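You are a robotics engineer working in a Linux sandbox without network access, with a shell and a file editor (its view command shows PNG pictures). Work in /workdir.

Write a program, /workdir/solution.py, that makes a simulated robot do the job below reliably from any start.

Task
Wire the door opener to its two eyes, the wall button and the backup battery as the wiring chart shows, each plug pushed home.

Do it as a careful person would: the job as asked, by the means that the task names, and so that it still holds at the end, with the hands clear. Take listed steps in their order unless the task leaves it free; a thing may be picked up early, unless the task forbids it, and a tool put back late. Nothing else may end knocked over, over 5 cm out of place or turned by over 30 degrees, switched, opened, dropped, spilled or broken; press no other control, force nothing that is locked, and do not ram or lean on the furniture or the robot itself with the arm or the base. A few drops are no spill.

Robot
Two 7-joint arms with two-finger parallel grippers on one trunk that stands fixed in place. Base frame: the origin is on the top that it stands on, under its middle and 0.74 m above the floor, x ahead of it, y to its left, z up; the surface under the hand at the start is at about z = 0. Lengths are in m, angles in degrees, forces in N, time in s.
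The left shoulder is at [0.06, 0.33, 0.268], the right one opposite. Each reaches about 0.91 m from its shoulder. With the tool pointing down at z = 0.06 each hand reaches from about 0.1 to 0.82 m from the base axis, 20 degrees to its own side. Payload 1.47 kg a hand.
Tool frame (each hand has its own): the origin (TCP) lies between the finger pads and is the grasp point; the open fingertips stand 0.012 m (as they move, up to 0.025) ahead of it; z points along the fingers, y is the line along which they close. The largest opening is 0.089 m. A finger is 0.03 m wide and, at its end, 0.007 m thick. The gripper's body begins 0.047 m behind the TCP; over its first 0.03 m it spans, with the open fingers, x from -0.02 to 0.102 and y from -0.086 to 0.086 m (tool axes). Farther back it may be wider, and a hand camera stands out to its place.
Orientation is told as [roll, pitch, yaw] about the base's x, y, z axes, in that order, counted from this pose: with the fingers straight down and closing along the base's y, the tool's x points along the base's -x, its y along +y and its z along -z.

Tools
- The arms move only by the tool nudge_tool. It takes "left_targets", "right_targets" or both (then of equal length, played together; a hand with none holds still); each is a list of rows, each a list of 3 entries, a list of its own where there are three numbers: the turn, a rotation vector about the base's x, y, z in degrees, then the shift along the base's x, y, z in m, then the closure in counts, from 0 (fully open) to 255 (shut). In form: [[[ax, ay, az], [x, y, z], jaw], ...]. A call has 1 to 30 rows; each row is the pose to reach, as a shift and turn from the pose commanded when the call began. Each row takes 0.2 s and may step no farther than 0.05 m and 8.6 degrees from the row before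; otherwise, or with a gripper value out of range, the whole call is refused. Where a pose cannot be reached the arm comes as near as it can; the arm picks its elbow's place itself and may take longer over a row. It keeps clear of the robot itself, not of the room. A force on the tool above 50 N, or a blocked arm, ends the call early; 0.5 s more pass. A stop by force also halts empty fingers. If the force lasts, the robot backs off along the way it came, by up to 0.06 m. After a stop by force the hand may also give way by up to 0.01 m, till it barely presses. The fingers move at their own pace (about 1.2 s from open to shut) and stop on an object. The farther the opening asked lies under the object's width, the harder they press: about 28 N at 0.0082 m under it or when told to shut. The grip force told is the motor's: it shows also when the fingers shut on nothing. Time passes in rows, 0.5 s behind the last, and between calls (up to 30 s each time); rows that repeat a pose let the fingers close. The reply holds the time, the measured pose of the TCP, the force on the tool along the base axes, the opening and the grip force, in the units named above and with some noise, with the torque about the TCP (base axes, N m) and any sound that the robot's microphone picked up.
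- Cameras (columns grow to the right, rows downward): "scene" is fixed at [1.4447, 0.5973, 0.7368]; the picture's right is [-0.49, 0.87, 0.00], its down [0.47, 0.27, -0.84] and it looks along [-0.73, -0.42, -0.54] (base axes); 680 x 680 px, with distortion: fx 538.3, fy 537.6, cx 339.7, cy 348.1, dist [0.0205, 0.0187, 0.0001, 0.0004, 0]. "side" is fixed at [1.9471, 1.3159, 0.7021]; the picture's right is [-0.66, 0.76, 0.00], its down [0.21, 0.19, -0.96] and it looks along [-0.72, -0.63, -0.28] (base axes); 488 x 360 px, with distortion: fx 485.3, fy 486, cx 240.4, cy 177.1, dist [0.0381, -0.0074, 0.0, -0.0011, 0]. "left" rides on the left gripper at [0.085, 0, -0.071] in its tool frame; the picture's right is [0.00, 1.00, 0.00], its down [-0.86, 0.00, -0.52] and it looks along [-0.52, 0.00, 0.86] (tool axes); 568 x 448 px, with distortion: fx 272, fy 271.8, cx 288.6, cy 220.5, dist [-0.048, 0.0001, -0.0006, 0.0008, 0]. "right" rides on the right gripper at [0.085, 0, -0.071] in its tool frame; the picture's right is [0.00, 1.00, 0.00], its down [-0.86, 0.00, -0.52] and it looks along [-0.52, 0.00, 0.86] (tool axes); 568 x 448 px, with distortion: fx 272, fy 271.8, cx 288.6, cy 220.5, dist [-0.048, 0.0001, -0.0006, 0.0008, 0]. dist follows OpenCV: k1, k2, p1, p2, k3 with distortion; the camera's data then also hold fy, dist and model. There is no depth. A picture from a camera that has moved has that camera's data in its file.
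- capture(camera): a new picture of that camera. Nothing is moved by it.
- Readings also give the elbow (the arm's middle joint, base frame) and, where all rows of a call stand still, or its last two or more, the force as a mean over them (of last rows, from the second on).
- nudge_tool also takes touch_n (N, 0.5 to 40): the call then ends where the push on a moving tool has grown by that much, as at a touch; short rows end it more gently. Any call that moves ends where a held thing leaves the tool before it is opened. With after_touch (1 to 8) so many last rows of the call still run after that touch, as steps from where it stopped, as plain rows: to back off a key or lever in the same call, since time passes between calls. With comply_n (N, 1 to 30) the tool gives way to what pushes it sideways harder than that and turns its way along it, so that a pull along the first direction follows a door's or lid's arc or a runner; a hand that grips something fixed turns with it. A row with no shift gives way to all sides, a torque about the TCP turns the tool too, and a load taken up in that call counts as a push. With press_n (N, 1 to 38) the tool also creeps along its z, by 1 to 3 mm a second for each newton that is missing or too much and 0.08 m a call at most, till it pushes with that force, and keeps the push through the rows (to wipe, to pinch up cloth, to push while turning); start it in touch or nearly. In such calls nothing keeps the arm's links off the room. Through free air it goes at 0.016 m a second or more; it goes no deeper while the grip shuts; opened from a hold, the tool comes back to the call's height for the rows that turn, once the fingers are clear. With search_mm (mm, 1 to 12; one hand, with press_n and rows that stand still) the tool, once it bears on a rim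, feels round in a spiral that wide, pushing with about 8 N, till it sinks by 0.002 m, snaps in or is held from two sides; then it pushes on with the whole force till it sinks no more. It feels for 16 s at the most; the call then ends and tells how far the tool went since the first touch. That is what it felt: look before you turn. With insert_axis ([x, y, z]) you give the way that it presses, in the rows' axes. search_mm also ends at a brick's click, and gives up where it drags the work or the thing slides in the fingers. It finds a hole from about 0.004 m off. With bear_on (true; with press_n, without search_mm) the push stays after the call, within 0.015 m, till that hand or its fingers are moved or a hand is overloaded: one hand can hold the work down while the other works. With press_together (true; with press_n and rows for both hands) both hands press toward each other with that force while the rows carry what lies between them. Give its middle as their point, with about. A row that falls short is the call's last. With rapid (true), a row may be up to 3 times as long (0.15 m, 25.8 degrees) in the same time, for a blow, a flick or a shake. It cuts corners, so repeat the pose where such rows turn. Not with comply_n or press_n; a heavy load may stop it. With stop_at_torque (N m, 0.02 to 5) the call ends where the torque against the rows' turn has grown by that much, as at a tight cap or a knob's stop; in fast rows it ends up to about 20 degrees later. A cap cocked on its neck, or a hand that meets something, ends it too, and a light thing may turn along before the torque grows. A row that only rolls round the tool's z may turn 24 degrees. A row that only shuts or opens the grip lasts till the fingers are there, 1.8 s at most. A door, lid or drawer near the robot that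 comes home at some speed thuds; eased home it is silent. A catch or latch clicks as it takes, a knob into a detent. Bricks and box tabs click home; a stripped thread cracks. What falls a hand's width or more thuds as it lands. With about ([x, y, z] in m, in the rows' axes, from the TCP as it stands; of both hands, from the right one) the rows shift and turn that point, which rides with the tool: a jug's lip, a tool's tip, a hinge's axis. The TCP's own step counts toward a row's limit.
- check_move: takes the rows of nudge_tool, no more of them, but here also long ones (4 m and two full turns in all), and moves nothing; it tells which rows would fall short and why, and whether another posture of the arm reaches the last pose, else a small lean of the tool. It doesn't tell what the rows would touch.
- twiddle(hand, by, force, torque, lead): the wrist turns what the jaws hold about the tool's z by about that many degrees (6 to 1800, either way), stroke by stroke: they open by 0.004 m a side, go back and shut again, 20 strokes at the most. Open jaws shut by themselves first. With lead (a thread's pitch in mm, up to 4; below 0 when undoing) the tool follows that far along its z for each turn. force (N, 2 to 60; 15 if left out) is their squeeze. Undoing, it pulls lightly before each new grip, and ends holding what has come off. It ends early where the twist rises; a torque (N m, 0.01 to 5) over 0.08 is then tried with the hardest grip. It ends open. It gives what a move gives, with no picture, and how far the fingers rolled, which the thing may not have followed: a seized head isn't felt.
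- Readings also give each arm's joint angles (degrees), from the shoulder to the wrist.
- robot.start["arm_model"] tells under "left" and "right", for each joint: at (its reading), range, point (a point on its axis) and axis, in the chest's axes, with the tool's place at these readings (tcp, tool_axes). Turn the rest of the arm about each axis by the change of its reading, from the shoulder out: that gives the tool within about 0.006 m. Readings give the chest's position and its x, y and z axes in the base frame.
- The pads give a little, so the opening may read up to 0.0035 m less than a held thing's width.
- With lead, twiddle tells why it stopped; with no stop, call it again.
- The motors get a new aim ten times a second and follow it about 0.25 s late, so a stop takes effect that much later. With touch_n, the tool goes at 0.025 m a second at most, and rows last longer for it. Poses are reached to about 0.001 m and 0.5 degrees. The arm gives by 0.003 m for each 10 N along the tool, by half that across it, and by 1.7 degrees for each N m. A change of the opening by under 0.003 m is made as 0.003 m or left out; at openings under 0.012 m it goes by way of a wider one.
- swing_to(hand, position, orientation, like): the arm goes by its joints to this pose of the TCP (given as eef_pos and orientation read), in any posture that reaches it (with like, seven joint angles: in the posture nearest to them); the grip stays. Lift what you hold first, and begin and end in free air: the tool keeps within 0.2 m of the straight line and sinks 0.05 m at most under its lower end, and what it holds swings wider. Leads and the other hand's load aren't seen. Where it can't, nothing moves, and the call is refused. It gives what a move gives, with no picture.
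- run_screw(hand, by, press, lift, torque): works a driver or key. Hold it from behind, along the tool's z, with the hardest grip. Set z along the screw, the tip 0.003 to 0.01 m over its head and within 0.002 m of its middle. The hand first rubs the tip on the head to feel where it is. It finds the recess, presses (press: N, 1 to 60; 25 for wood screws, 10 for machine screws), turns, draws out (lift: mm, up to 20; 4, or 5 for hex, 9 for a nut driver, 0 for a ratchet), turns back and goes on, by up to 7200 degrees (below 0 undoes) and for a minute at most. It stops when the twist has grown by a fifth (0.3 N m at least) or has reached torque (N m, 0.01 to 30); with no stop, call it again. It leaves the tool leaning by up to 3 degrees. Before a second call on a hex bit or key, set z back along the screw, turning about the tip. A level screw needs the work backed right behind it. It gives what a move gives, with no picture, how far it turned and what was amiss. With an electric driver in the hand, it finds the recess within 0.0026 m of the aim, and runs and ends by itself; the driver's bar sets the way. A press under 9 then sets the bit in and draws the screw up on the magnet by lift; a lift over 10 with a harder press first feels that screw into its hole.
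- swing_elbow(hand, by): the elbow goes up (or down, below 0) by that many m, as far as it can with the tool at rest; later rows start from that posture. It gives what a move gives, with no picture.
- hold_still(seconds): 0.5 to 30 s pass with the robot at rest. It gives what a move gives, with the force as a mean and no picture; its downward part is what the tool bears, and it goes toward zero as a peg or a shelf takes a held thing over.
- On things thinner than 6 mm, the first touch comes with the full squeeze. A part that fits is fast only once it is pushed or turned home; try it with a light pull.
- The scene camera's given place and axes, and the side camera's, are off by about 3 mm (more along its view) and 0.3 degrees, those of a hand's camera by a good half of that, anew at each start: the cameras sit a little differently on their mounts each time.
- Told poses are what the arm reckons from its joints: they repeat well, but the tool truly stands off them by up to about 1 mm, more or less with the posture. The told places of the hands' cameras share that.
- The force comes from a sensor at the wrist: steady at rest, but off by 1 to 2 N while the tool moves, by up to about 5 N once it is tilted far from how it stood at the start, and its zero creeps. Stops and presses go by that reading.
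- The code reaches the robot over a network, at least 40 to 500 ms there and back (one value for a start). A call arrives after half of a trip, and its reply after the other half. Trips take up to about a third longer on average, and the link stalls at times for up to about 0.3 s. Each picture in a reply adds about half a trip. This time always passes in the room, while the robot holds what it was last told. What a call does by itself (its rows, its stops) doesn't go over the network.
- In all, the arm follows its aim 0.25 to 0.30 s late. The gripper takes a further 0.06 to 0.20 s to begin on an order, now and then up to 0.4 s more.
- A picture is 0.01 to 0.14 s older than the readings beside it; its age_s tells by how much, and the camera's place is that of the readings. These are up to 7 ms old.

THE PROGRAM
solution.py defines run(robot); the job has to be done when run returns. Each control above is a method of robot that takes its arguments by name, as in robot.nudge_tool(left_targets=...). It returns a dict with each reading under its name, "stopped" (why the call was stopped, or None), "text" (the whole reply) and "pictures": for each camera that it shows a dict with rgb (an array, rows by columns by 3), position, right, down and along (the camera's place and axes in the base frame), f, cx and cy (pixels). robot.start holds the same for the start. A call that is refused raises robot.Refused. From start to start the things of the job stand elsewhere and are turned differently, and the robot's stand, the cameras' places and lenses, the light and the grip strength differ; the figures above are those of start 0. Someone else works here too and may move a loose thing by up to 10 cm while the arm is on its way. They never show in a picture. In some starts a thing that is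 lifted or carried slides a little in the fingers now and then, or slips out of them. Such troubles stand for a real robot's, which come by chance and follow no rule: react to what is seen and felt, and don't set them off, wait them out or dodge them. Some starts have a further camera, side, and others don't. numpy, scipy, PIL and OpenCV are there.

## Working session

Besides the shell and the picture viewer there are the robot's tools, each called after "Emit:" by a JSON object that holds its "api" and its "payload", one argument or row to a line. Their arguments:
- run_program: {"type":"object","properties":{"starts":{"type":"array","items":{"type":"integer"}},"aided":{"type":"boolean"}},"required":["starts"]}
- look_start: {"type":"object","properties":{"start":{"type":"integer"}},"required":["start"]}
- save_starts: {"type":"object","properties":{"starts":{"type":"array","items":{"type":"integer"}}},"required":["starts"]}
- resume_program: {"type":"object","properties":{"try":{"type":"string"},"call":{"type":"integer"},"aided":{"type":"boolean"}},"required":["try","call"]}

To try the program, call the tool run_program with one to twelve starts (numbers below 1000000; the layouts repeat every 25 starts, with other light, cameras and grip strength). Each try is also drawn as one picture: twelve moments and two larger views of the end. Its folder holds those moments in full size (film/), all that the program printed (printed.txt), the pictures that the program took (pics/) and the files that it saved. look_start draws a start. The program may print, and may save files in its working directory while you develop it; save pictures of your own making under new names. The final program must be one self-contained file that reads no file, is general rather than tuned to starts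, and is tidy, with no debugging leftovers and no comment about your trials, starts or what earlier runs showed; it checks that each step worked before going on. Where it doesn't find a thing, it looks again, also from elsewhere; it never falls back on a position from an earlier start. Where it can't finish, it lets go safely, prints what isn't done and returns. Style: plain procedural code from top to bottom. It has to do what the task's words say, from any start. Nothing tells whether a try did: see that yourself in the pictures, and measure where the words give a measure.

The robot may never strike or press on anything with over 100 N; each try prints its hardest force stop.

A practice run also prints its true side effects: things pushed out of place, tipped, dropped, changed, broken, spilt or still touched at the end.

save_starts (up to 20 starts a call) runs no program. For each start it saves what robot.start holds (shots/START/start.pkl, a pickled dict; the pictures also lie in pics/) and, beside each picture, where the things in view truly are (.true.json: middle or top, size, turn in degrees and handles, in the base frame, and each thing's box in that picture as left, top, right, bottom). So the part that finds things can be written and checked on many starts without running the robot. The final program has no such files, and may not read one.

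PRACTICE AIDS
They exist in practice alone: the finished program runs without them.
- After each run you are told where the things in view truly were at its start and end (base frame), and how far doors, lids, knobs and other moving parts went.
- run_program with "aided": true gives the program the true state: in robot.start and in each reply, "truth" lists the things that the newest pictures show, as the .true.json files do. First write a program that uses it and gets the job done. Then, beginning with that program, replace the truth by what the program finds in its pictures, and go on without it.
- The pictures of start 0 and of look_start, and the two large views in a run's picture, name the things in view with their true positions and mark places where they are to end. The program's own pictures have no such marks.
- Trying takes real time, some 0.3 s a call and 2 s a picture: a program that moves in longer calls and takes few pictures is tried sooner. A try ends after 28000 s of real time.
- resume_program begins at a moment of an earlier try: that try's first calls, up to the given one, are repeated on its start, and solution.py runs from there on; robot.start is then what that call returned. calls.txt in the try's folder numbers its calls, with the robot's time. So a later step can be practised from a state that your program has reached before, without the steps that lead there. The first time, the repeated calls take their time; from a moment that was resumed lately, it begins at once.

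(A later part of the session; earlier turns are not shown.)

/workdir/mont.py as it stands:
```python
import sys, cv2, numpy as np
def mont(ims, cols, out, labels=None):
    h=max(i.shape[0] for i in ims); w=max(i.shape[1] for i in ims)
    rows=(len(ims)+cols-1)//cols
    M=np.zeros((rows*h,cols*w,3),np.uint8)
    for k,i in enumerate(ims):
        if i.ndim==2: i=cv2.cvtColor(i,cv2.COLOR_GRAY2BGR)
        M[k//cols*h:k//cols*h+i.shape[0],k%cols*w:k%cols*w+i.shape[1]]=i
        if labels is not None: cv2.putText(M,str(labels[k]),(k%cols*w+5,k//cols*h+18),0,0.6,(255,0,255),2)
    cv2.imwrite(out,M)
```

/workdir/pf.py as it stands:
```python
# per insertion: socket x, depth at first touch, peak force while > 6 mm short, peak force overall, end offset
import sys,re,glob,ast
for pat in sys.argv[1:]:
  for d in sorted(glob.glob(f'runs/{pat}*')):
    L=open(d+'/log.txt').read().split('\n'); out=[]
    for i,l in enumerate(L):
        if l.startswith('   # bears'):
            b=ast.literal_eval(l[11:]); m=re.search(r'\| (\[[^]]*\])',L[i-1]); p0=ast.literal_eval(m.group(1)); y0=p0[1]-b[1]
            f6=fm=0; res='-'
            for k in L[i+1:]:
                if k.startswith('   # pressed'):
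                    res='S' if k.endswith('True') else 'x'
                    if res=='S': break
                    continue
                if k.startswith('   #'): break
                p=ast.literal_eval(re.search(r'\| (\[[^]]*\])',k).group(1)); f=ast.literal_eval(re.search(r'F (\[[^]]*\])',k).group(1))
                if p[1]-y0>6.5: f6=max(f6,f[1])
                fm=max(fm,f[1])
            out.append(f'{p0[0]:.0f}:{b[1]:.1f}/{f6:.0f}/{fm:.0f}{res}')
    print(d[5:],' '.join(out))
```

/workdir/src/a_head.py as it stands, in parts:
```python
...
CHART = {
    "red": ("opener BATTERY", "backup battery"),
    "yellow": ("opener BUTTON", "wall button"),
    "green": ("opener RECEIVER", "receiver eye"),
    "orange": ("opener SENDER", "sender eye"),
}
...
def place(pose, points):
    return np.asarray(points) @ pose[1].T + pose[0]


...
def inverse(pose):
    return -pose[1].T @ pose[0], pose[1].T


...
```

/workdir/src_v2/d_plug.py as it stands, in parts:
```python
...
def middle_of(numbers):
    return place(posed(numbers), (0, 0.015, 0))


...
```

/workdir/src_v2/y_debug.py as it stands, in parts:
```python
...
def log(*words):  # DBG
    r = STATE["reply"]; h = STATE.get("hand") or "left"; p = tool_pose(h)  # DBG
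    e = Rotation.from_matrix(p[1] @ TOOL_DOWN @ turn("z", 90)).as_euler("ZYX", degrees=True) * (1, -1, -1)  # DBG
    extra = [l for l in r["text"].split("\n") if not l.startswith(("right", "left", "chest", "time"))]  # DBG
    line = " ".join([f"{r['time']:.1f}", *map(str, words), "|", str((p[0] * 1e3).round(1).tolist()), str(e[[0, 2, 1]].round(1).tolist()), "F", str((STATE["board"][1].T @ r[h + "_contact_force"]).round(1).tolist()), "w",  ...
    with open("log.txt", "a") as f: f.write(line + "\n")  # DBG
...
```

```bash
cd /workdir && ./sm 017; python pf.py 017; grep -H "# again" runs/017_*/log.txt | awk '$7<0.85' | head; grep -H "stopped" runs/017_*/log.txt | grep -v touch_n | cut -c1-300; grep -H "# mount\|# board" runs/017_*/log.txt | cut -c1-150; ./lg 017_start105 | grep -E "# (plugs|blocker|study|grasp|again|touch|held|spot|pressed|bears)" | cut -c1-150 | sed -n '17,110p'
```

```text
017_start100 snaps=8 aims=8 touches=12 spots=2 studies=10 looks=10 refused=0 other= | All eight plugs are home.
017_start101 snaps=8 aims=8 touches=12 spots=2 studies=10 looks=10 refused=0 other= | All eight plugs are home.
017_start102 snaps=8 aims=8 touches=10 spots=1 studies=9 looks=9 refused=0 other= | All eight plugs are home.
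017_start103 snaps=8 aims=8 touches=14 spots=3 studies=11 looks=11 refused=0 other= | All eight plugs are home.
017_start104 snaps=8 aims=8 touches=12 spots=2 studies=10 looks=10 refused=0 other= | All eight plugs are home.
017_start105 snaps=8 aims=10 touches=28 spots=10 studies=18 looks=18 refused=0 other= | All eight plugs are home.
017_start106 snaps=8 aims=11 touches=14 spots=3 studies=11 looks=11 refused=0 other= | All eight plugs are home.
017_start107 snaps=8 aims=8 touches=10 spots=1 studies=9 looks=9 refused=0 other= | All eight plugs are home.
017_start108 snaps=8 aims=9 touches=12 spots=2 studies=10 looks=10 refused=0 other= | All eight plugs are home.
017_start109 snaps=8 aims=8 touches=12 spots=2 studies=10 looks=10 refused=0 other= | All eight plugs are home.
017_start110 snaps=8 aims=8 touches=12 spots=2 studies=10 looks=10 refused=0 other= | All eight plugs are home.
017_start111 snaps=8 aims=8 touches=12 spots=2 studies=10 looks=10 refused=0 other= | All eight plugs are home.
017_start100 188:6.4/7/22S 82:5.3/0/22S -187:7.7/4/13S -80:10.1/6/15S -26:5.6/0/14S -279:7.7/5/16S 28:9.4/7/21S 273:6.5/4/31S
017_start101 189:7.3/8/19S 81:5.3/0/10S -188:9.1/4/15S -81:9.3/6/18S -27:9.2/6/16S -280:9.7/6/19S 28:5.3/0/13S 272:5.3/0/9S
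017_start102 188:6.5/2/12S 81:6.8/6/18S -188:4.6/0/13S -81:4.8/0/9S -27:5.4/0/14S -280:8.0/5/21S 28:8.9/5/17S 273:10.1/7/23S
017_start103 189:6.2/6/22S 81:7.1/5/19S -188:6.9/2/16S -80:5.4/0/10S -26:5.1/0/13S -280:11.6/6/18S 28:4.5/0/9S 273:11.2/6/13S
017_start104 188:5.6/0/9S 82:4.8/0/12S -188:10.4/4/10S -81:7.2/1/15S -27:5.7/0/17S -280:4.7/0/10S 27:7.7/4/13S 273:9.1/6/18S
017_start105 188:6.0/0/11S -188:5.7/0/10S -81:12.0/23/23x -80:11.5/21/21x -80:6.1/0/17S -27:5.4/0/13S -280:9.4/5/16S 27:4.3/0/11S 272:8.8/7/22S 82:6.3/0/14S
017_start106 189:5.1/0/9S 82:5.8/0/15S -188:7.5/3/17S -81:8.4/8/16S -27:5.9/0/16S -280:4.5/0/8S 27:9.6/8/21S 272:11.9/20/20x 275:13.3/0/0- 272:9.4/20/20x 272:10.2/8/21S
017_start107 188:6.7/0/11S 81:4.3/0/9S -189:5.6/0/12S -81:5.3/0/11S -27:10.2/6/18S -281:12.2/4/17S 27:9.0/6/18S 272:9.8/8/22S
017_start108 189:4.7/0/12S 82:7.0/10/23S -188:12.4/0/0- -186:5.6/0/10S -80:5.9/0/14S -26:6.1/0/14S -279:8.2/8/21S 28:6.7/3/16S 273:4.9/0/12S
017_start109 188:6.8/6/22S 82:5.0/0/10S -188:11.1/7/15S -81:10.4/8/17S -26:8.8/7/19S -280:5.0/0/9S 27:5.4/0/12S 273:8.3/5/15S
017_start110 189:7.2/8/20S 81:5.5/0/11S -188:5.2/0/10S -81:9.1/4/14S -27:6.5/0/14S -280:9.4/9/20S 27:10.1/7/18S 272:5.2/0/10S
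017_start111 188:6.6/4/23S 82:4.5/0/10S -187:6.8/3/18S -81:8.1/5/18S -26:9.2/8/19S -279:4.8/0/12S 28:9.0/7/16S 273:5.0/0/11S
runs/017_start105/log.txt:   # again [0.343, 0.1487] -0.1752 0.78049904
runs/017_start105/log.txt:   # again [0.1372, 0.3462] -0.3165 0.8133447
runs/017_start105/log.txt:   # again [-0.1559, 1.8086] -0.751 0.8
runs/017_start110/log.txt:   # again [-0.3081, 0.1087] -1.0609 0.5836138
runs/017_start100/log.txt:   # board [0.562, 0.154, 0.0] 1.0 0.703
runs/017_start100/log.txt:   # mount [-1.0832, 1.3013, 2.4032] board [564.3818, 155.6351, 0.0] 0.0069 [0.9009000062942505, 0.9419000148773193, 0.84200
runs/017_start101/log.txt:   # board [0.558, 0.156, 0.0] 1.0 0.7682
runs/017_start101/log.txt:   # mount [-4.4515, -0.2831, 2.1854] board [565.4164, 155.1226, 0.0] 0.0451 [0.9003000259399414, 0.942799985408783, 0.85740
runs/017_start102/log.txt:   # board [0.562, 0.16, 0.0] 1.0 0.7028
runs/017_start102/log.txt:   # mount [0.5386, -1.322, -4.8898] board [564.667, 155.6553, 0.0] -0.4133 [0.9120000004768372, 0.9423999786376953, 0.85280
runs/017_start103/log.txt:   # board [0.566, 0.164, 0.0] 0.5 0.7102
runs/017_start103/log.txt:   # mount [-1.5464, 3.1579, 1.1561] board [565.0624, 156.3915, 0.0] 0.0034 [0.9128000140190125, 0.946399986743927, 0.850199
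runs/017_start104/log.txt:   # board [0.562, 0.156, 0.0] 0.5 0.7488
runs/017_start104/log.txt:   # mount [-0.06, 1.5702, -3.2701] board [565.1999, 156.0266, 0.0] 0.0416 [0.9133999943733215, 0.9610000252723694, 0.894100
runs/017_start105/log.txt:   # board [0.552, 0.162, 0.0] 2.5 0.7003
runs/017_start105/log.txt:   # mount [-2.5229, 2.1365, -0.7061] board [565.6507, 156.3756, 0.0] 0.2464 [0.9110000133514404, 0.9460999965667725, 0.8615
runs/017_start106/log.txt:   # board [0.562, 0.152, 0.0] 0.5 0.7481
runs/017_start106/log.txt:   # mount [0.495, -0.6752, -1.049] board [565.165, 156.0258, 0.0] -0.1494 [0.9168000221252441, 0.9545000195503235, 0.776000
runs/017_start107/log.txt:   # board [0.558, 0.154, 0.0] -0.5 0.7322
runs/017_start107/log.txt:   # mount [0.2669, 2.2431, 1.3673] board [566.0171, 155.9301, 0.0] 0.073 [0.9031000137329102, 0.9369000196456909, 0.8306999
runs/017_start108/log.txt:   # board [0.564, 0.152, 0.0] -0.0 0.7739
runs/017_start108/log.txt:   # mount [-0.7123, 0.4137, 1.8119] board [564.3993, 156.2013, 0.0] 0.1528 [0.9200000166893005, 0.9614999890327454, 0.94319
runs/017_start109/log.txt:   # board [0.564, 0.158, 0.0] 0.5 0.7513
runs/017_start109/log.txt:   # mount [1.5271, 0.8013, -3.7385] board [565.217, 156.2092, 0.0] 0.0034 [0.9014000296592712, 0.951200008392334, 0.8942000
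runs/017_start110/log.txt:   # board [0.56, 0.154, 0.0] 1.0 0.7531
runs/017_start110/log.txt:   # mount [-1.249, 1.5999, 1.2145] board [565.7647, 155.5043, 0.0] -0.0313 [0.9182000160217285, 0.9496999979019165, 0.89829
runs/017_start111/log.txt:   # board [0.56, 0.154, 0.0] -0.0 0.7323
runs/017_start111/log.txt:   # mount [-0.2617, 0.9857, -2.4941] board [565.0007, 156.8, 0.0] 0.1528 [0.8999999761581421, 0.9427000284194946, 0.8450999
   # plugs red [0.019, 0.1029, 0.0075, -1.5712, 0.0001, -0.0] [0.1493, 0.0974, 0.0075, -2.7338, -0.0, -0.0001]
   # study red [0.1495, 0.0973, 0.0075, -3.3432, 0.0002, 0.0] [0.1495, 0.0982, 0.0085, -3.3785, 1.5523, 1.1686] True
   # grasp 137 ((0.0), np.True_, [0.0, 19.0, 0.0, 0.0, 0.025], 0, 0)
   # again [0.2327, 0.1721] -0.0496 1.0
   # touch 0.6513
   # held 1.3806 -0.3385 0.0152 None
   # bears [0.3887, 6.0266, -0.1999]
   # pressed [-0.854, 10.7038, 1.0] [0.0586, -0.972, 0.6001] True
   # plugs red [0.0177, 0.0995, 0.0075, -20.0444, 0.0, 0.0001]
   # blocker orange [0.087, 0.1815, 0.0075, -33.8766, 0.0, 0.0]
   # study orange [0.0881, 0.1814, 0.0075, -34.2053, 0.0001, 0.0001] [0.0884, 0.1818, 0.0082, -34.1767, -0.1204, 0.8655] True
   # grasp 1806 ((6.1), np.False_, [0.0, 19.0, 0.0, 0.0, 0.025], 23, 134)
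   # again [0.1983, -0.3495] 0.1921 1.0
   # touch 0.6513
   # spot [0.12, 0.098, 0.0075, 0.0, 0.0, 0.0] [0.0345]
   # touch 0.2995
   # plugs red [0.0172, 0.0994, 0.0075, -21.1476, 0.0, 0.0001]
   # study red [0.0188, 0.0998, 0.0075, -20.1006, 0.0, 0.0] [0.0187, 0.0998, 0.0075, -20.5579, 1.2286, 0.464] True
   # grasp 1941 ((7.3), np.False_, [-12.0, 19.0, 0.0, -0.003, 0.031], 0, 385)
   # again [0.3693, -0.402] 0.2089 1.0
   # touch 0.7513
   # spot [0.048, 0.058, 0.0075, 0.0, 0.0, 0.0] [0.0361]
   # touch -0.0029
   # plugs red [0.0454, 0.0563, 0.0075, -5.0587, 0.0, 0.0]
   # study red [0.0464, 0.0567, 0.0075, -5.6724, 0.0001, 0.0] [0.0463, 0.0571, 0.0083, -5.7368, -0.5649, 0.7009] True
   # grasp 2480 ((7.7), np.False_, [0.0, 19.0, 0.0, 0.0, 0.025], 0, 653)
   # again [0.343, 0.1487] -0.1752 0.78049904
   # touch 0.7513
   # spot [0.0, 0.066, 0.0075, 0.0, 0.0, 0.0] [0.0368]
   # touch -0.0996
   # plugs red [-0.0046, 0.065, 0.0075, -19.9933, 0.0, 0.0]
   # study red [-0.002, 0.0654, 0.0075, -14.7392, 0.0001, 0.0] [-0.0016, 0.0665, 0.0082, -14.5123, 2.9318, -0.0976] True
   # grasp 1278 ((7.2), np.False_, [0.0, 19.0, 0.0, 0.0, 0.025], 0, 573)
   # again [0.1372, 0.3462] -0.3165 0.8133447
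   # touch 0.5513
   # spot [0.048, 0.05, 0.0075, 0.0, 0.0, 0.0] [0.0358]
   # touch 1.2004
   # plugs red [0.0485, 0.0508, 0.0075, 3.3136, 0.0001, 0.0]
   # study red [0.049, 0.0487, 0.0075, 2.6899, 0.0001, 0.0001] [0.0487, 0.0515, 0.009, 1.757, 0.6249, 0.7615] True
   # grasp 2064 ((7.9), np.False_, [0.0, 19.0, 0.0, 0.0, 0.025], 0, 702)
   # again [-0.1559, 1.8086] -0.751 0.8
   # touch 0.7513
   # spot [0.0, 0.058, 0.0075, 0.0, 0.0, 0.0] [0.0364]
   # touch -0.0005
   # plugs yellow [-0.075, 0.0869, 0.0075, -10.2991, 0.0, -0.0] [-0.0252, 0.0228, 0.0075, -26.887, 0.0, 0.0001]
   # blocker green [-0.2096, 0.117, 0.0075, 0.1062, -0.0, 0.0001]
   # study green [-0.2087, 0.1164, 0.0075, 0.3848, 0.0001, 0.0] [-0.2088, 0.1166, 0.0072, 0.3858, 2.6884, 0.9389] True
   # grasp 105 ((0.0), np.True_, [0.0, 19.0, 0.0, 0.0, 0.025], 0, 0)
   # again [0.2526, -0.2308] -0.0308 1.0
   # touch 0.6513
   # spot [-0.224, 0.098, 0.0075, 0.0, 0.0, 0.0] [0.0352]
   # touch 0.1007
   # plugs yellow [-0.0744, 0.0873, 0.0075, -9.009, 0.0, -0.0] [-0.0252, 0.023, 0.0075, -27.1044, 0.0, 0.0]
   # study yellow [-0.075, 0.0866, 0.0075, -11.0684, 0.0, 0.0] [-0.0748, 0.0872, 0.0094, -10.8855, -2.5057, 0.4748] True
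   # grasp 148 ((0.0), np.True_, [0.0, 19.0, 0.0, 0.0, 0.025], 0, 0)
   # again [0.7399, -0.093] 0.5262 0.9989766
   # touch 0.6513
   # held 1.4111 0.2081 0.0147 None
   # bears [0.0805, 5.6997, 0.2989]
   # pressed [0.3417, 9.6986, 0.4] [0.0646, 1.9998, 0.3989] True
   # plugs yellow [-0.0276, 0.0192, 0.0075, -27.4851, 0.0, 0.0]
   # study yellow [-0.0267, 0.0195, 0.0075, -21.9495, 0.0002, 0.0] [-0.0257, 0.0228, 0.0092, -22.8942, 9.7628, 5.4141] False
   # grasp 1330 ((1.0), np.True_, [0.0, 26.0, 0.0, 0.0, 0.025], 0, 0)
   # again [0.7707, 0.4037] 1.1692 1.0
   # touch -1.9975
   # held -2.3975 -1.5853 0.0152 None
   # bears [0.2118, 11.9894, 0.3039]
   # pressed [-0.902, 22.8041, 0.1] [0.4114, 11.8885, 0.1039] False
   # held -1.686 -2.402 0.0152 None
   # bears [-0.7904, 11.4851, 0.6039]
   # pressed [-4.7092, 21.1204, 0.5] [-0.3886, 11.8834, -0.0961] False
   # spot [-0.08, 0.05, 0.0075, 0.0, 0.0, 0.0] [0.0561]
   # touch 5.9039
   # plugs yellow [-0.0817, 0.0502, 0.0075, -6.0264, 0.0, -0.0]
   # study yellow [-0.082, 0.0501, 0.0075, -8.3594, 0.0002, 0.0001] [-0.0817, 0.0523, 0.0102, -7.9617, 1.2268, 1.9509] True
   # grasp 177 ((0.0), np.True_, [0.0, 19.0, 0.0, 0.0, 0.025], 0, 0)
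   # again [0.459, -0.9314] 0.9934 1.0
   # touch 0.4513
   # held 1.8485 2.1991 0.0152 None
   # bears [0.5851, 6.1022, -0.0007]
   # pressed [0.9709, 16.496, 0.3] [0.1572, -0.396, -0.2007] True
   # plugs green [-0.3404, 0.1167, 0.0075, -0.5206, -0.0, 0.0] [-0.2257, 0.0987, 0.0075, -0.975, 0.0, 0.0]
   # study green [-0.2247, 0.098, 0.0075, -0.6338, 0.0001, 0.0] [-0.2248, 0.0983, 0.0071, -0.756, 3.3447, 1.5951] True
   # grasp 761 ((0.0), np.True_, [0.0, 19.0, 0.0, 0.0, 0.025], 0, 0)
   # again [0.2186, -0.0507] -0.1491 1.0
   # touch 0.7513
   # held 1.6635 0.5096 0.0152 None
   # bears [0.1816, 5.3761, 0.0972]
   # pressed [0.3546, 12.6986, 0.1] [0.2601, 0.3757, 0.0972] True
   # plugs green [-0.3228, 0.1143, 0.0075, -69.9181, 0.0, -0.0]
   # study green [-0.3211, 0.1131, 0.0075, -69.7236, 0.0001, 0.0] [-0.3212, 0.1132, 0.0066, -69.9173, 3.821, 0.5273] True
   # grasp 99 ((1.6), np.True_, [0.0, 19.0, 0.0, 0.0, 0.025], 0, 0)
   # again [-0.1502, -0.131] 0.0788 1.0
   # touch 0.8513
```

```bash
cd /workdir && cat > far.py <<'EOF'
import sys,re,glob,ast
for d in sorted(glob.glob('runs/01[4-7]_*')):
    L=open(d+'/log.txt').read().split('\n'); st=g=h=t=None; first=False
    for i,l in enumerate(L):
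        if l.startswith('   # study'): st=l.split(None,3)[3]; first=True
        if l.startswith('   # grasp'): g=re.findall(r'\[[^]]*\]',l)
        if l.startswith('   # touch'): t=l.split()[2]
        if l.startswith('   # held'): h=l[10:]
        if l.startswith('   # bears') and first:
            first=False
            b=ast.literal_eval(l[11:]); p0=ast.literal_eval(re.search(r'\| (\[[^]]*\])',L[i-1]).group(1))
            fm=0
            for k in L[i+1:]:
                if k.startswith('   #'): break
                fm=max(fm,ast.literal_eval(re.search(r'F (\[[^]]*\])',k).group(1))[1])
            if p0[0]>260:
                a,c=[ast.literal_eval(x) for x in re.findall(r'\[[^]]*\]',st)]
                print(d[9:], f'at {a[0]*1e3:.0f},{a[1]*1e3:.0f},{a[3]:.0f} z{c[2]*1e3:.1f} p{c[4]:.1f} r{c[5]:.1f}',g[0].replace('.0,',','),t[:4],re.sub(r'(\.\d)\d+',r'\1',h).replace("'true-told', ",''),[round(x,1) for x in b],round(fm),k[-5:])
EOF
python far.py
```

```text
start1 at 323,104,66 z7.4 p-0.5 r1.0 [0, 26, 0, 0, 0.025] 0.30 1.6 -0.1 0.0 ([0.2, -2.5, 0.6], 180.0, 90) [-0.4, 8.3, 0.1] 9  True
start3 at 272,56,43 z7.0 p-1.2 r-1.6 [0, 19, 0, 0, 0.025] 0.45 1.8 -1.7 0.0 ([0.3, -0.3, 0.1], -180.0, 90) [-0.7, 10.9, 0.6] 20  True
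start4 at 232,78,20 z8.7 p-1.6 r-1.5 [0, 19, 0, 0, 0.025] 0.55 1.2 -1.8 0.0 ([0.5, -1.8, -0.1], -179.0, 90) [-0.4, 11.5, 0.6] 9  True
start5 at 232,87,34 z8.2 p-0.0 r-1.1 [0, 19, 0, 0, 0.025] 0.55 1.6 -2.5 0.0 ([0.2, -0.1, -0.0], -180.0, 90) [-0.4, 11.4, 0.0] 18  True
start6 at 274,65,47 z7.6 p5.8 r2.8 [0, 19, 0, 0, 0.025] 0.35 0.7 -0.2 0.0 ([-0.0, -0.2, 1.4], -180.0, 84) [0.3, 11.8, -0.4] 35  left
start6 at 152,55,2 z8.3 p1.6 r0.2 [0, 19, 0, 0, 0.025] 0.45 0.9 -1.4 0.0 ([0.3, -1.6, 0.6], -179.0, 89) [-0.4, 11.3, 0.2] 22  True
start7 at 228,51,14 z8.7 p-2.0 r-1.8 [0, 19, 0, 0, 0.025] 0.65 1.9 -2.2 0.0 ([0.8, 0.8, 1.0], -180.0, 90) [0.1, 5.6, 0.4] 9  True
start10 at 319,80,59 z7.2 p-1.4 r-0.3 [0, 26, 0, 0, 0.025] 0.60 2.3 -0.2 0.0 ([0.1, -0.7, 0.5], -179.0, 90) [-0.0, 9.2, 0.2] 12  True
start11 at 239,158,55 z8.8 p0.7 r0.4 [0, 19, 0, 0, 0.025] 0.95 1.8 -1.9 0.0 ([-1.0, -1.5, 0.0], -179.0, 90) [-0.0, 4.0, 0.1] 9  True
start12 at 317,76,58 z7.8 p0.2 r-2.9 [0, 26, 0, 0, 0.025] 0.90 1.5 -1.7 0.0 ([-0.1, -1.1, -0.0], 180.0, 90) [0.8, 5.8, 0.8] 11  True
start14 at 323,81,61 z9.1 p0.1 r-2.7 [0, 26, 0, 0, 0.025] 0.60 1.5 -1.0 0.0 ([-0.2, -0.0, 0.7], -179.0, 90) [-0.6, 9.7, -0.5] 20  True
start15 at 325,115,69 z6.8 p-0.8 r1.4 [0, 26, 0, 0, 0.025] 0.20 1.8 1.5 0.0 ([-0.0, -3.7, 0.5], -180.0, 90) [-0.4, 12.2, 0.1] 22  True
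start16 at 326,116,68 z7.9 p-1.3 r0.3 [0, 26, 0, 0, 0.025] 1.00 2.7 -0.4 0.0 ([-0.2, -1.7, -0.5], -180.0, 90) [0.4, 4.6, 0.4] 9  True
start8 at 320,163,79 z8.5 p-1.9 r-3.7 [-12, 26, 0, 0, 0.031] 1.10 0.6 -3.5 0.0 ([0.0, -1.4, -0.7], -180.0, 90) [-0.0, 9.8, 0.9] 23  True
start9 at 321,87,61 z7.3 p-0.0 r-0.2 [0, 26, 0, 0, 0.025] 0.70 1.5 -0.4 0.0 ([0.4, -1.4, 0.2], -179.0, 90) [0.3, 5.1, 0.3] 12  True
start17 at 315,65,55 z7.9 p-0.3 r0.9 [0, 26, 0, 0, 0.025] 0.70 1.7 -3.2 0.0 ([0.1, -0.8, -0.3], 180.0, 90) [1.3, 7.1, 0.4] 18  True
start18 at 272,57,44 z7.0 p4.4 r-0.6 [0, 19, 0, 0, 0.025] 0.55 1.7 -0.6 0.0 ([-0.2, 0.4, 2.0], -179.0, 83) [0.2, 7.1, 1.5] 31  left
start19 at 231,73,21 z7.9 p-0.7 r-0.7 [0, 19, 0, 0, 0.025] 0.55 1.5 -2.8 0.0 ([0.6, -0.6, 0.1], -180.0, 90) [0.1, 4.9, 0.3] 9  True
start20 at 237,60,19 z8.6 p-1.1 r-2.0 [0, 19, 0, 0, 0.025] 1.05 2.7 -2.1 0.0 ([0.3, -0.9, 0.7], -180.0, 90) [-0.0, 7.8, 0.2] 13  True
start21 at 320,77,59 z8.5 p0.3 r0.6 [0, 26, 0, 0, 0.025] 0.80 1.9 0.0 0.0 ([-0.1, -1.4, 0.2], -179.0, 90) [0.4, 8.9, 0.1] 13  True
start22 at 237,86,33 z7.6 p-2.0 r0.2 [0, 19, 0, 0, 0.025] -0.1 0.6 -3.3 0.0 ([0.5, -1.2, -0.2], -180.0, 90) [0.3, 8.0, 0.2] 16  True
start23 at 332,106,68 z6.5 p-0.9 r-0.3 [0, 26, 0, 0, 0.025] 0.60 1.6 -0.1 0.0 ([-0.1, -1.9, 0.3], -180.0, 90) [-0.3, 10.1, 0.4] 22  True
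start24 at 236,121,42 z9.2 p0.8 r-0.5 [0, 19, -8, 0.003, 0.027] 1.13 3.6 1.1 0.0 ([-0.4, -1.2, 1.0], -178.0, 91) [-0.3, 8.0, -0.3] 15  True
start100 at 272,57,42 z8.1 p5.0 r0.2 [0, 19, 0, 0, 0.025] 0.75 1.1 -2.0 0.0 None [0.5, 6.5, 1.5] 31  True
start101 at 325,106,66 z8.0 p-1.1 r0.6 [0, 26, 0, 0, 0.025] 0.80 1.9 -0.6 0.0 None [0.2, 5.3, 0.6] 9  True
start102 at 228,68,25 z9.2 p1.6 r-1.0 [0, 19, 0, 0.003, 0.025] 1.25 2.7 -1.3 0.0 None [0.6, 10.1, 0.2] 23  True
start103 at 272,57,42 z6.0 p4.3 r0.3 [0, 19, 0, 0, 0.025] 0.45 0.4 -2.2 0.0 None [0.2, 11.2, 1.1] 13  True
start104 at 232,79,20 z8.1 p0.9 r-0.6 [0, 19, 0, 0, 0.025] 0.25 1.6 -1.2 0.0 None [0.5, 9.1, 0.0] 18  True
start105 at 234,85,33 z7.8 p-0.5 r-0.5 [0, 19, 0, 0, 0.025] 0.65 2.5 -0.5 0.0 None [-0.1, 8.8, -0.2] 22  True
start106 at 272,65,47 z7.8 p5.8 r0.7 [0, 19, 0, 0, 0.025] 0.35 1.4 1.8 0.0 None [-0.3, 11.9, 1.4] 20 False
start106 at 153,51,2 z8.5 p-0.1 r-0.3 [0, 19, 0, 0, 0.025] 0.45 1.9 1.2 0.0 None [0.1, 10.2, 0.4] 21  True
start107 at 228,51,13 z8.3 p-0.0 r-1.1 [0, 19, 0, 0, 0.025] 0.65 2.3 -0.8 0.0 None [-0.0, 9.8, -0.7] 22  True
start108 at 321,162,79 z8.5 p-0.2 r-1.7 [-12, 26, 0, 0, 0.031] 1.10 3.6 1.1 0.0 None [1.0, 4.9, 0.3] 12  True
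start109 at 321,86,61 z7.9 p-1.1 r0.1 [0, 26, 0, 0, 0.025] 0.70 1.9 -0.8 0.0 None [0.6, 8.3, 0.2] 15  True
start110 at 320,81,60 z7.6 p-1.1 r-0.5 [0, 26, 0, 0, 0.025] 0.90 2.4 -2.5 0.0 None [0.4, 5.2, 0.3] 10  True
start111 at 154,88,7 z8.1 p0.5 r0.2 [0, 19, 0, 0, 0.025] 0.45 3.2 1.7 0.0 None [0.4, 5.0, 0.6] 11  True
```

```bash
cd /workdir && cat load.py | head -30; cat > pit.py <<'EOF'
exec(open('load.py').read())
import re,glob,ast
rows=[]
for d in sorted(glob.glob('runs/01[3-6]_*')):
    last=None
    for l in open(d+'/log.txt'):
        m=re.match(r'\s+# view (\d+)',l)
        if m: last=int(m.group(1))
        if l.startswith('   # study'):
            col=l.split()[2]; a,c=[np.array(ast.literal_eval(x)) for x in re.findall(r'\[[^]]*\]',l)]
            p=pickle.load(open(f'{d}/views/{last:03d}.pkl','rb')); B=p['state']['board']
            T=[(place(inverse(B),t['centre']),t) for t in p['truth'] if t['name']==col+' plug']
            if not T: continue
            cc,t=min(T,key=lambda e:np.linalg.norm(e[0]-middle_of(a)))
            rows.append((d[9:],col,round(c[4],1),round(middle_of(c)[2]*1e3,1),round(c[5],1),t['tilt'],round(cc[2]*1e3),round(a[1]*1e3)))
for col in CHART:
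    f=np.array([r[2:5] for r in rows if r[1]==col and r[5]==90])
    print(col,len(f),'pitch',f[:,0].mean().round(1),f[:,0].std().round(1),f[:,0].min(),f[:,0].max(),'z',f[:,1].mean().round(1),f[:,1].min(),f[:,1].max())
for r in rows:
    if r[5]!=90 or abs(r[2])>3.4 or r[3]>10.5: print(r)
EOF
python pit.py; cat src/d_plug.py
```

```text
import pickle,sys,glob,json,time
for _f in sorted(glob.glob('/workdir/src/*.py')): exec(compile(open(_f).read(),_f,'exec'))
np.set_printoptions(precision=3,suppress=True,linewidth=200)
from mont import mont
from geo import loadpic
def hand_view(path,board=None,opening=0.0888,hand='left',s=0,shift=np.zeros(3)):
    d=pickle.load(open(f'/workdir/shots/{s}/start.pkl','rb'))
    v0=make_view(d['pictures'][hand]); t0=(np.array(d[hand+'_eef_pos']),turn('xyz',d[hand+'_orientation'])@TOOL_DOWN)
    mount=chain(inverse(t0),v0['camera'])
    v=make_view(loadpic(path))
    if board is not None: v['camera']=chain(inverse(board),v['camera'])
    v['tool']=chain(v['camera'],inverse(mount))
    v['camera']=shifted(v['camera'],v['tool'][1]@shift)
    hide_hand(v,v['tool'],opening)
    return v
def saved(run,n):
    d=pickle.load(open(f'/workdir/runs/{run}/views/{n:03d}.pkl','rb'))
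    d['picture']['rgb']=cv2.imdecode(d['picture']['rgb'],1)
    STATE.update(d['state']); STATE.setdefault('rig',{}); STATE['rig']=d['state'].get('rig',{}); take_reply(d['reply'])
    v=view_of(d['picture'],d['camera']); v['truth']=d['truth']; return v
def note(*a): pass
red 44 pitch -0.3 0.7 -2.3 1.6 z 7.8 6.4 9.1
yellow 47 pitch -2.4 1.2 -5.4 0.0 z 8.8 8.1 9.6
green 58 pitch 1.7 1.0 -1.5 3.6 z 7.7 5.7 8.9
orange 66 pitch -1.0 1.4 -5.2 2.4 z 7.8 4.9 9.4
('start1', 'orange', np.float64(-3.8), np.float64(5.1), np.float64(0.5), 90, 8, 86)
('start3', 'red', np.float64(2.5), np.float64(8.9), np.float64(0.5), 89, 8, 110)
('start4', 'red', np.float64(0.5), np.float64(8.2), np.float64(-0.1), 89, 8, 115)
('start5', 'orange', np.float64(0.3), np.float64(8.4), np.float64(-0.2), 88, 8, 157)
('start5', 'yellow', np.float64(4.6), np.float64(11.8), np.float64(3.8), 78, 10, 12)
('start5', 'yellow', np.float64(0.2), np.float64(10.0), np.float64(1.7), 85, 9, 38)
('start5', 'red', np.float64(5.6), np.float64(9.6), np.float64(-3.1), 87, 8, 133)
('start5', 'red', np.float64(0.5), np.float64(8.7), np.float64(-1.7), 89, 8, 127)
('start6', 'red', np.float64(-0.2), np.float64(7.6), np.float64(-1.3), 89, 8, 128)
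('start6', 'green', np.float64(3.6), np.float64(7.9), np.float64(-0.4), 90, 8, 140)
('start6', 'orange', np.float64(5.8), np.float64(9.1), np.float64(2.8), 83, 9, 65)
('start6', 'orange', np.float64(1.6), np.float64(8.7), np.float64(0.2), 88, 8, 55)
('start7', 'red', np.float64(0.2), np.float64(8.2), np.float64(1.8), 89, 8, 102)
('start7', 'yellow', np.float64(-4.3), np.float64(8.8), np.float64(-0.4), 90, 8, 49)
('start10', 'red', np.float64(-2.1), np.float64(7.4), np.float64(0.3), 91, 8, 76)
('start10', 'yellow', np.float64(5.4), np.float64(9.0), np.float64(1.8), 87, 8, 135)
('start10', 'green', np.float64(3.8), np.float64(8.7), np.float64(0.3), 89, 8, 73)
('start10', 'orange', np.float64(-5.2), np.float64(5.4), np.float64(-1.5), 90, 8, 46)
('start11', 'green', np.float64(3.5), np.float64(7.5), np.float64(-1.1), 90, 8, 120)
('start11', 'orange', np.float64(-2.0), np.float64(7.2), np.float64(0.6), 88, 8, 98)
('start12', 'red', np.float64(1.1), np.float64(8.9), np.float64(2.0), 87, 8, 79)
('start12', 'yellow', np.float64(-5.0), np.float64(9.2), np.float64(-2.5), 90, 8, 48)
('start12', 'yellow', np.float64(-3.9), np.float64(9.4), np.float64(-0.8), 90, 8, 61)
('start14', 'yellow', np.float64(-5.4), np.float64(8.3), np.float64(-0.5), 90, 8, 50)
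('start14', 'orange', np.float64(-4.4), np.float64(7.6), np.float64(-1.6), 90, 8, 68)
('start15', 'orange', np.float64(-3.6), np.float64(4.9), np.float64(-1.3), 90, 8, 87)
('start16', 'yellow', np.float64(-4.0), np.float64(9.0), np.float64(1.8), 90, 8, 48)
('start18', 'orange', np.float64(4.4), np.float64(8.2), np.float64(-0.6), 83, 9, 57)
('start19', 'yellow', np.float64(-3.7), np.float64(8.2), np.float64(2.3), 90, 8, 35)
('start20', 'red', np.float64(2.4), np.float64(8.6), np.float64(-1.7), 88, 8, 102)
('start22', 'orange', np.float64(-0.2), np.float64(8.0), np.float64(-1.1), 89, 8, 118)
('start22', 'yellow', np.float64(-2.1), np.float64(8.8), np.float64(-2.5), 88, 8, 79)
('start22', 'yellow', np.float64(-4.1), np.float64(8.3), np.float64(-2.3), 90, 8, 117)
('start22', 'orange', np.float64(-0.5), np.float64(7.9), np.float64(0.6), 89, 8, 97)
('start23', 'red', np.float64(1.0), np.float64(8.4), np.float64(0.0), 88, 8, 92)
('start24', 'orange', np.float64(1.8), np.float64(9.3), np.float64(0.3), 87, 8, 82)


# ---------------------------------------------------------------- finding the plugs

def plug_parts():
    """Points that span a plug's body and its strain relief (plug frame)."""
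    def section(y, half, radius):
        around = np.radians(np.arange(11.25, 360, 22.5))
        rim = np.stack([np.cos(around), 0 * around, np.sin(around)], 1)
        return np.sign(rim) * (half - radius) + radius * rim + (0, y, 0)

    body = [section(0.0, 0.0068, 0.002), section(0.001, PLUG_HALF, 0.0025),
            section(0.026, PLUG_HALF, 0.0025), section(0.030, 0.0045, 0.003)]
    return np.vstack(body), np.vstack([section(0.029, 0.004, 0.004), section(PLUG_LENGTH, 0.0028, 0.0028)])


PLUG_PARTS = plug_parts()


def outline(view, pose):
    """Points on a plug's outline in the view (plug frame) and the outward normals in the picture."""
    pixels = [project(view, place(pose, part)).astype(np.float32) for part in PLUG_PARTS]
    points, normals = [], []
    for part, own, other in zip(PLUG_PARTS, pixels, pixels[::-1]):
        loop = cv2.convexHull(own, returnPoints=False)[:, 0]
        loop = np.append(loop, loop[0])
        run = np.append(0, np.cumsum(np.linalg.norm(np.diff(own[loop], axis=0), axis=1)))
        marks = np.linspace(0, run[-1], 44 if part is PLUG_PARTS[0] else 14, endpoint=False)
        on_loop = np.stack([np.interp(marks, run, axis) for axis in part[loop].T], 1)
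        along = unit(np.diff(own[loop], axis=0))[np.clip(np.searchsorted(run, marks, "right") - 1, 0, len(loop) - 2)]
        cover = cv2.convexHull(other)
        free = np.array([cv2.pointPolygonTest(cover, tuple(pixel), True) < -1
                         for pixel in project(view, place(pose, on_loop))]) & (on_loop[:, 1] < 0.039)
        points.append(on_loop[free])
        normals.append(along[free, ::-1] * (1, -1))
    return np.vstack(points), np.vstack(normals)


def plug_likeness(views, colour, pose):
    """How like a plug in this pose the pictures look (about 0 to 1)."""
    total, seen = 0.0, 0.0
    for view in views:
        points, normals = outline(view, pose)
        pixels = project(view, place(pose, points))
        step = normals * max(1.5, 0.0022 * view["focal"][0] / np.linalg.norm(pose[0] - view["camera"][0]))
        visible = sample(view["open"], pixels + step) * sample(view["open"], pixels - step)
        inner = sample(view["tint"][colour], pixels - np.where(points[:, 1:2] > 0.030, 0.6, 1.0) * step)
        outer = sample(view["tint"][colour], pixels + step)
        strong = max(0.4, np.quantile(inner, 0.7))
        contrast = (np.clip(inner / strong - 0.3, 0, 0.3) - np.clip(outer / strong - 0.4, 0, 0.3)) / 0.3
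        total, seen = total + (visible * contrast).sum(), seen + visible.sum()
    return total / max(seen, 30)


def fit_plug(views, colour, numbers, spread, reaches=(0.004, 0.003, 0.002, 0.0015)):
    """The pose numbers that lay the plug's outline on the pictures, starting from and held toward the given."""
    prior = numbers = np.array(numbers, float)
    for reach in reaches:
        found = []
        for view in views:
            points, normals = outline(view, posed(numbers))
            pixels = project(view, place(posed(numbers), points))
            span = max(2.0, reach * view["focal"][0] / np.linalg.norm(numbers[:3] - view["camera"][0]))
            offsets, falls = find_edges(view["tint"][colour], pixels, normals, span)
            edges = pixels + offsets[:, None] * normals
            weights = np.clip(falls / 0.03, 0, 1) * sample(view["open"], edges + 2 * normals)
            found.append((view, points, normals, edges, weights, span))

        def misses(guess):
            return np.concatenate([((project(view, place(posed(guess), points)) - edges) * normals).sum(1)
                                   for view, points, normals, edges, _, _ in found])

        for _ in range(2):
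            numbers = robust_step(misses, numbers, prior, np.array(spread), np.concatenate([f[4] for f in found]),
                                  0.7 * max(f[5] for f in found))
    return numbers


LYING = (0.01, 0.01, 1e-5, 30, 0.01, 0.01)
TILTED = (0.01, 0.01, 0.003, 30, 6, 6)
IN_SOCKET = (0.001, 0.01, 1e-5, 0.01, 0.01, 10)


def solids():
    """The boxes of the board and of the plugs that are home."""
    plugs = [np.repeat(socket_point(name), 2) + (-0.009, 0.009, 0.0, 0.036, -0.009, 0.009) for name in STATE["home"]]
    return np.array([*BOXES, *plugs])


def table_view(view):
    """The view without what stands on the board and without the plugs that are home."""
    view = dict(view, open=view["open"].copy())
    for box in solids():
        pixels = project(view, filled(box, 0.012))
        pixels = pixels[(np.abs(pixels - view["centre"]) < 1.25 * view["centre"]).all(1)]
        if len(pixels) > 2:
            fill_hull(view["open"], pixels, 0)
    return view


def without_others(view, colour):
    """The view without the leads of the other colours, which may hide a part of this one."""
    others = np.max([view["tint"][other] for other in HUES if other != colour], 0) > 0.3
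    others = cv2.morphologyEx(others.astype(np.uint8), cv2.MORPH_OPEN, np.ones((2, 2), np.uint8))
    return dict(view, open=view["open"] * (cv2.dilate(others, np.ones((3, 3), np.uint8)) == 0))


def find_plugs(views, colour, least=0.92, area=(-0.56, 0.56, -0.10, 0.30)):
    """Pose numbers of the plugs of that colour that lie on the table, the best seen first."""
    whole = [table_view(view) for view in views]
    views = [without_others(view, colour) for view in whole]
    xs, ys = np.arange(area[0], area[1], 0.0015), np.arange(area[2], area[3], 0.0015)
    total, seen = 0.0, 0.0
    for view in views:
        pixels = project(view, grid(xs, ys, [PLUG_HALF])[:, :, 0])
        weight = sample(view["open"], pixels)
        total, seen = total + weight * coloured(view, colour, pixels), seen + weight
    solid = sum(part * ndimage.gaussian_filter(total, width) / np.maximum(ndimage.gaussian_filter(seen, width), 0.5)
                for part, width in ((1.0, 3.3), (-0.5, 12)))
    peaks = np.argwhere((solid == ndimage.maximum_filter(solid, 9)) & (solid > 0.36))
    plugs = []
    for i, j in peaks[np.argsort(-solid[tuple(peaks.T)])][:8]:
        middle = np.array([xs[i], ys[j], PLUG_HALF])
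        near = [view for view, full in zip(views, whole) if sample(full["open"], project(view, middle)) > 0.5]
        guesses = [[*(middle - turn("z", yaw) @ (0, 0.015, 0)), yaw, 0, 0] for yaw in range(-180, 180, 15)]
        likeness = np.array([plug_likeness(near, colour, posed(guess)) for guess in guesses])
        axis = int(np.argmax(likeness + np.roll(likeness, 12)))
        fits = [fit_plug(near, colour, guesses[k % 24], LYING) for k in (axis, axis + 12) if likeness.max() > 0.25]
        plugs += [(plug_likeness(near, colour, posed(fit)) + 0.3 * cable_shown(near, colour, fit), fit) for fit in fits]
    STATE["dbg"] = plugs  # DBG
    kept = []
    for likeness, numbers in sorted(plugs, key=lambda plug: -plug[0]):
        if likeness > least and all(np.linalg.norm(middle_of(numbers) - middle_of(other)) > 0.013 for other in kept):
            kept.append(numbers)
    return kept


def middle_of(numbers):
    return place(posed(numbers), (0, 0.015, 0))


def cable_shown(views, colour, numbers):
    """How much more of the colour lies behind the plug than before it (-1 to 1)."""
    ends = grid([-0.002, 0, 0.002], [0.036, 0.041, 0.046, -0.006, -0.011, -0.016], [0])[:, :, 0]
    shown = [coloured(view, colour, project(view, place(posed(numbers), ends))).max(0) for view in views]
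    return np.mean(shown, 0) @ np.repeat([1, -1], 3) / 3


def carve(views, points, colour, plug, least):
    """The points where a lead may be: seen coloured so many times, and never empty. This plug is left out."""
    own = place(plug, np.vstack([corners((-0.0095, 0.0095, -0.002, 0.030, -0.0095, 0.0095)),
                                 corners((-0.005, 0.005, 0.03, 0.046, -0.005, 0.005))]))
    votes, empty = np.zeros((len(HUES), len(points))), np.zeros(len(points), bool)
    for view in map(table_view, views):
        pixels = project(view, points)
        hidden = np.zeros_like(view["open"])
        fill_hull(hidden, project(view, own), 1)
        visible = sample(view["open"], pixels) > 0.5
        shown = np.array([coloured(view, other, pixels) > 0.5 for other in HUES]) & visible
        empty |= visible & ~shown.any(0)
        shown[list(HUES).index(colour)] &= sample(hidden, pixels) < 0.5
        votes += shown
    return points[~empty & (votes.max(0) >= least)]
```

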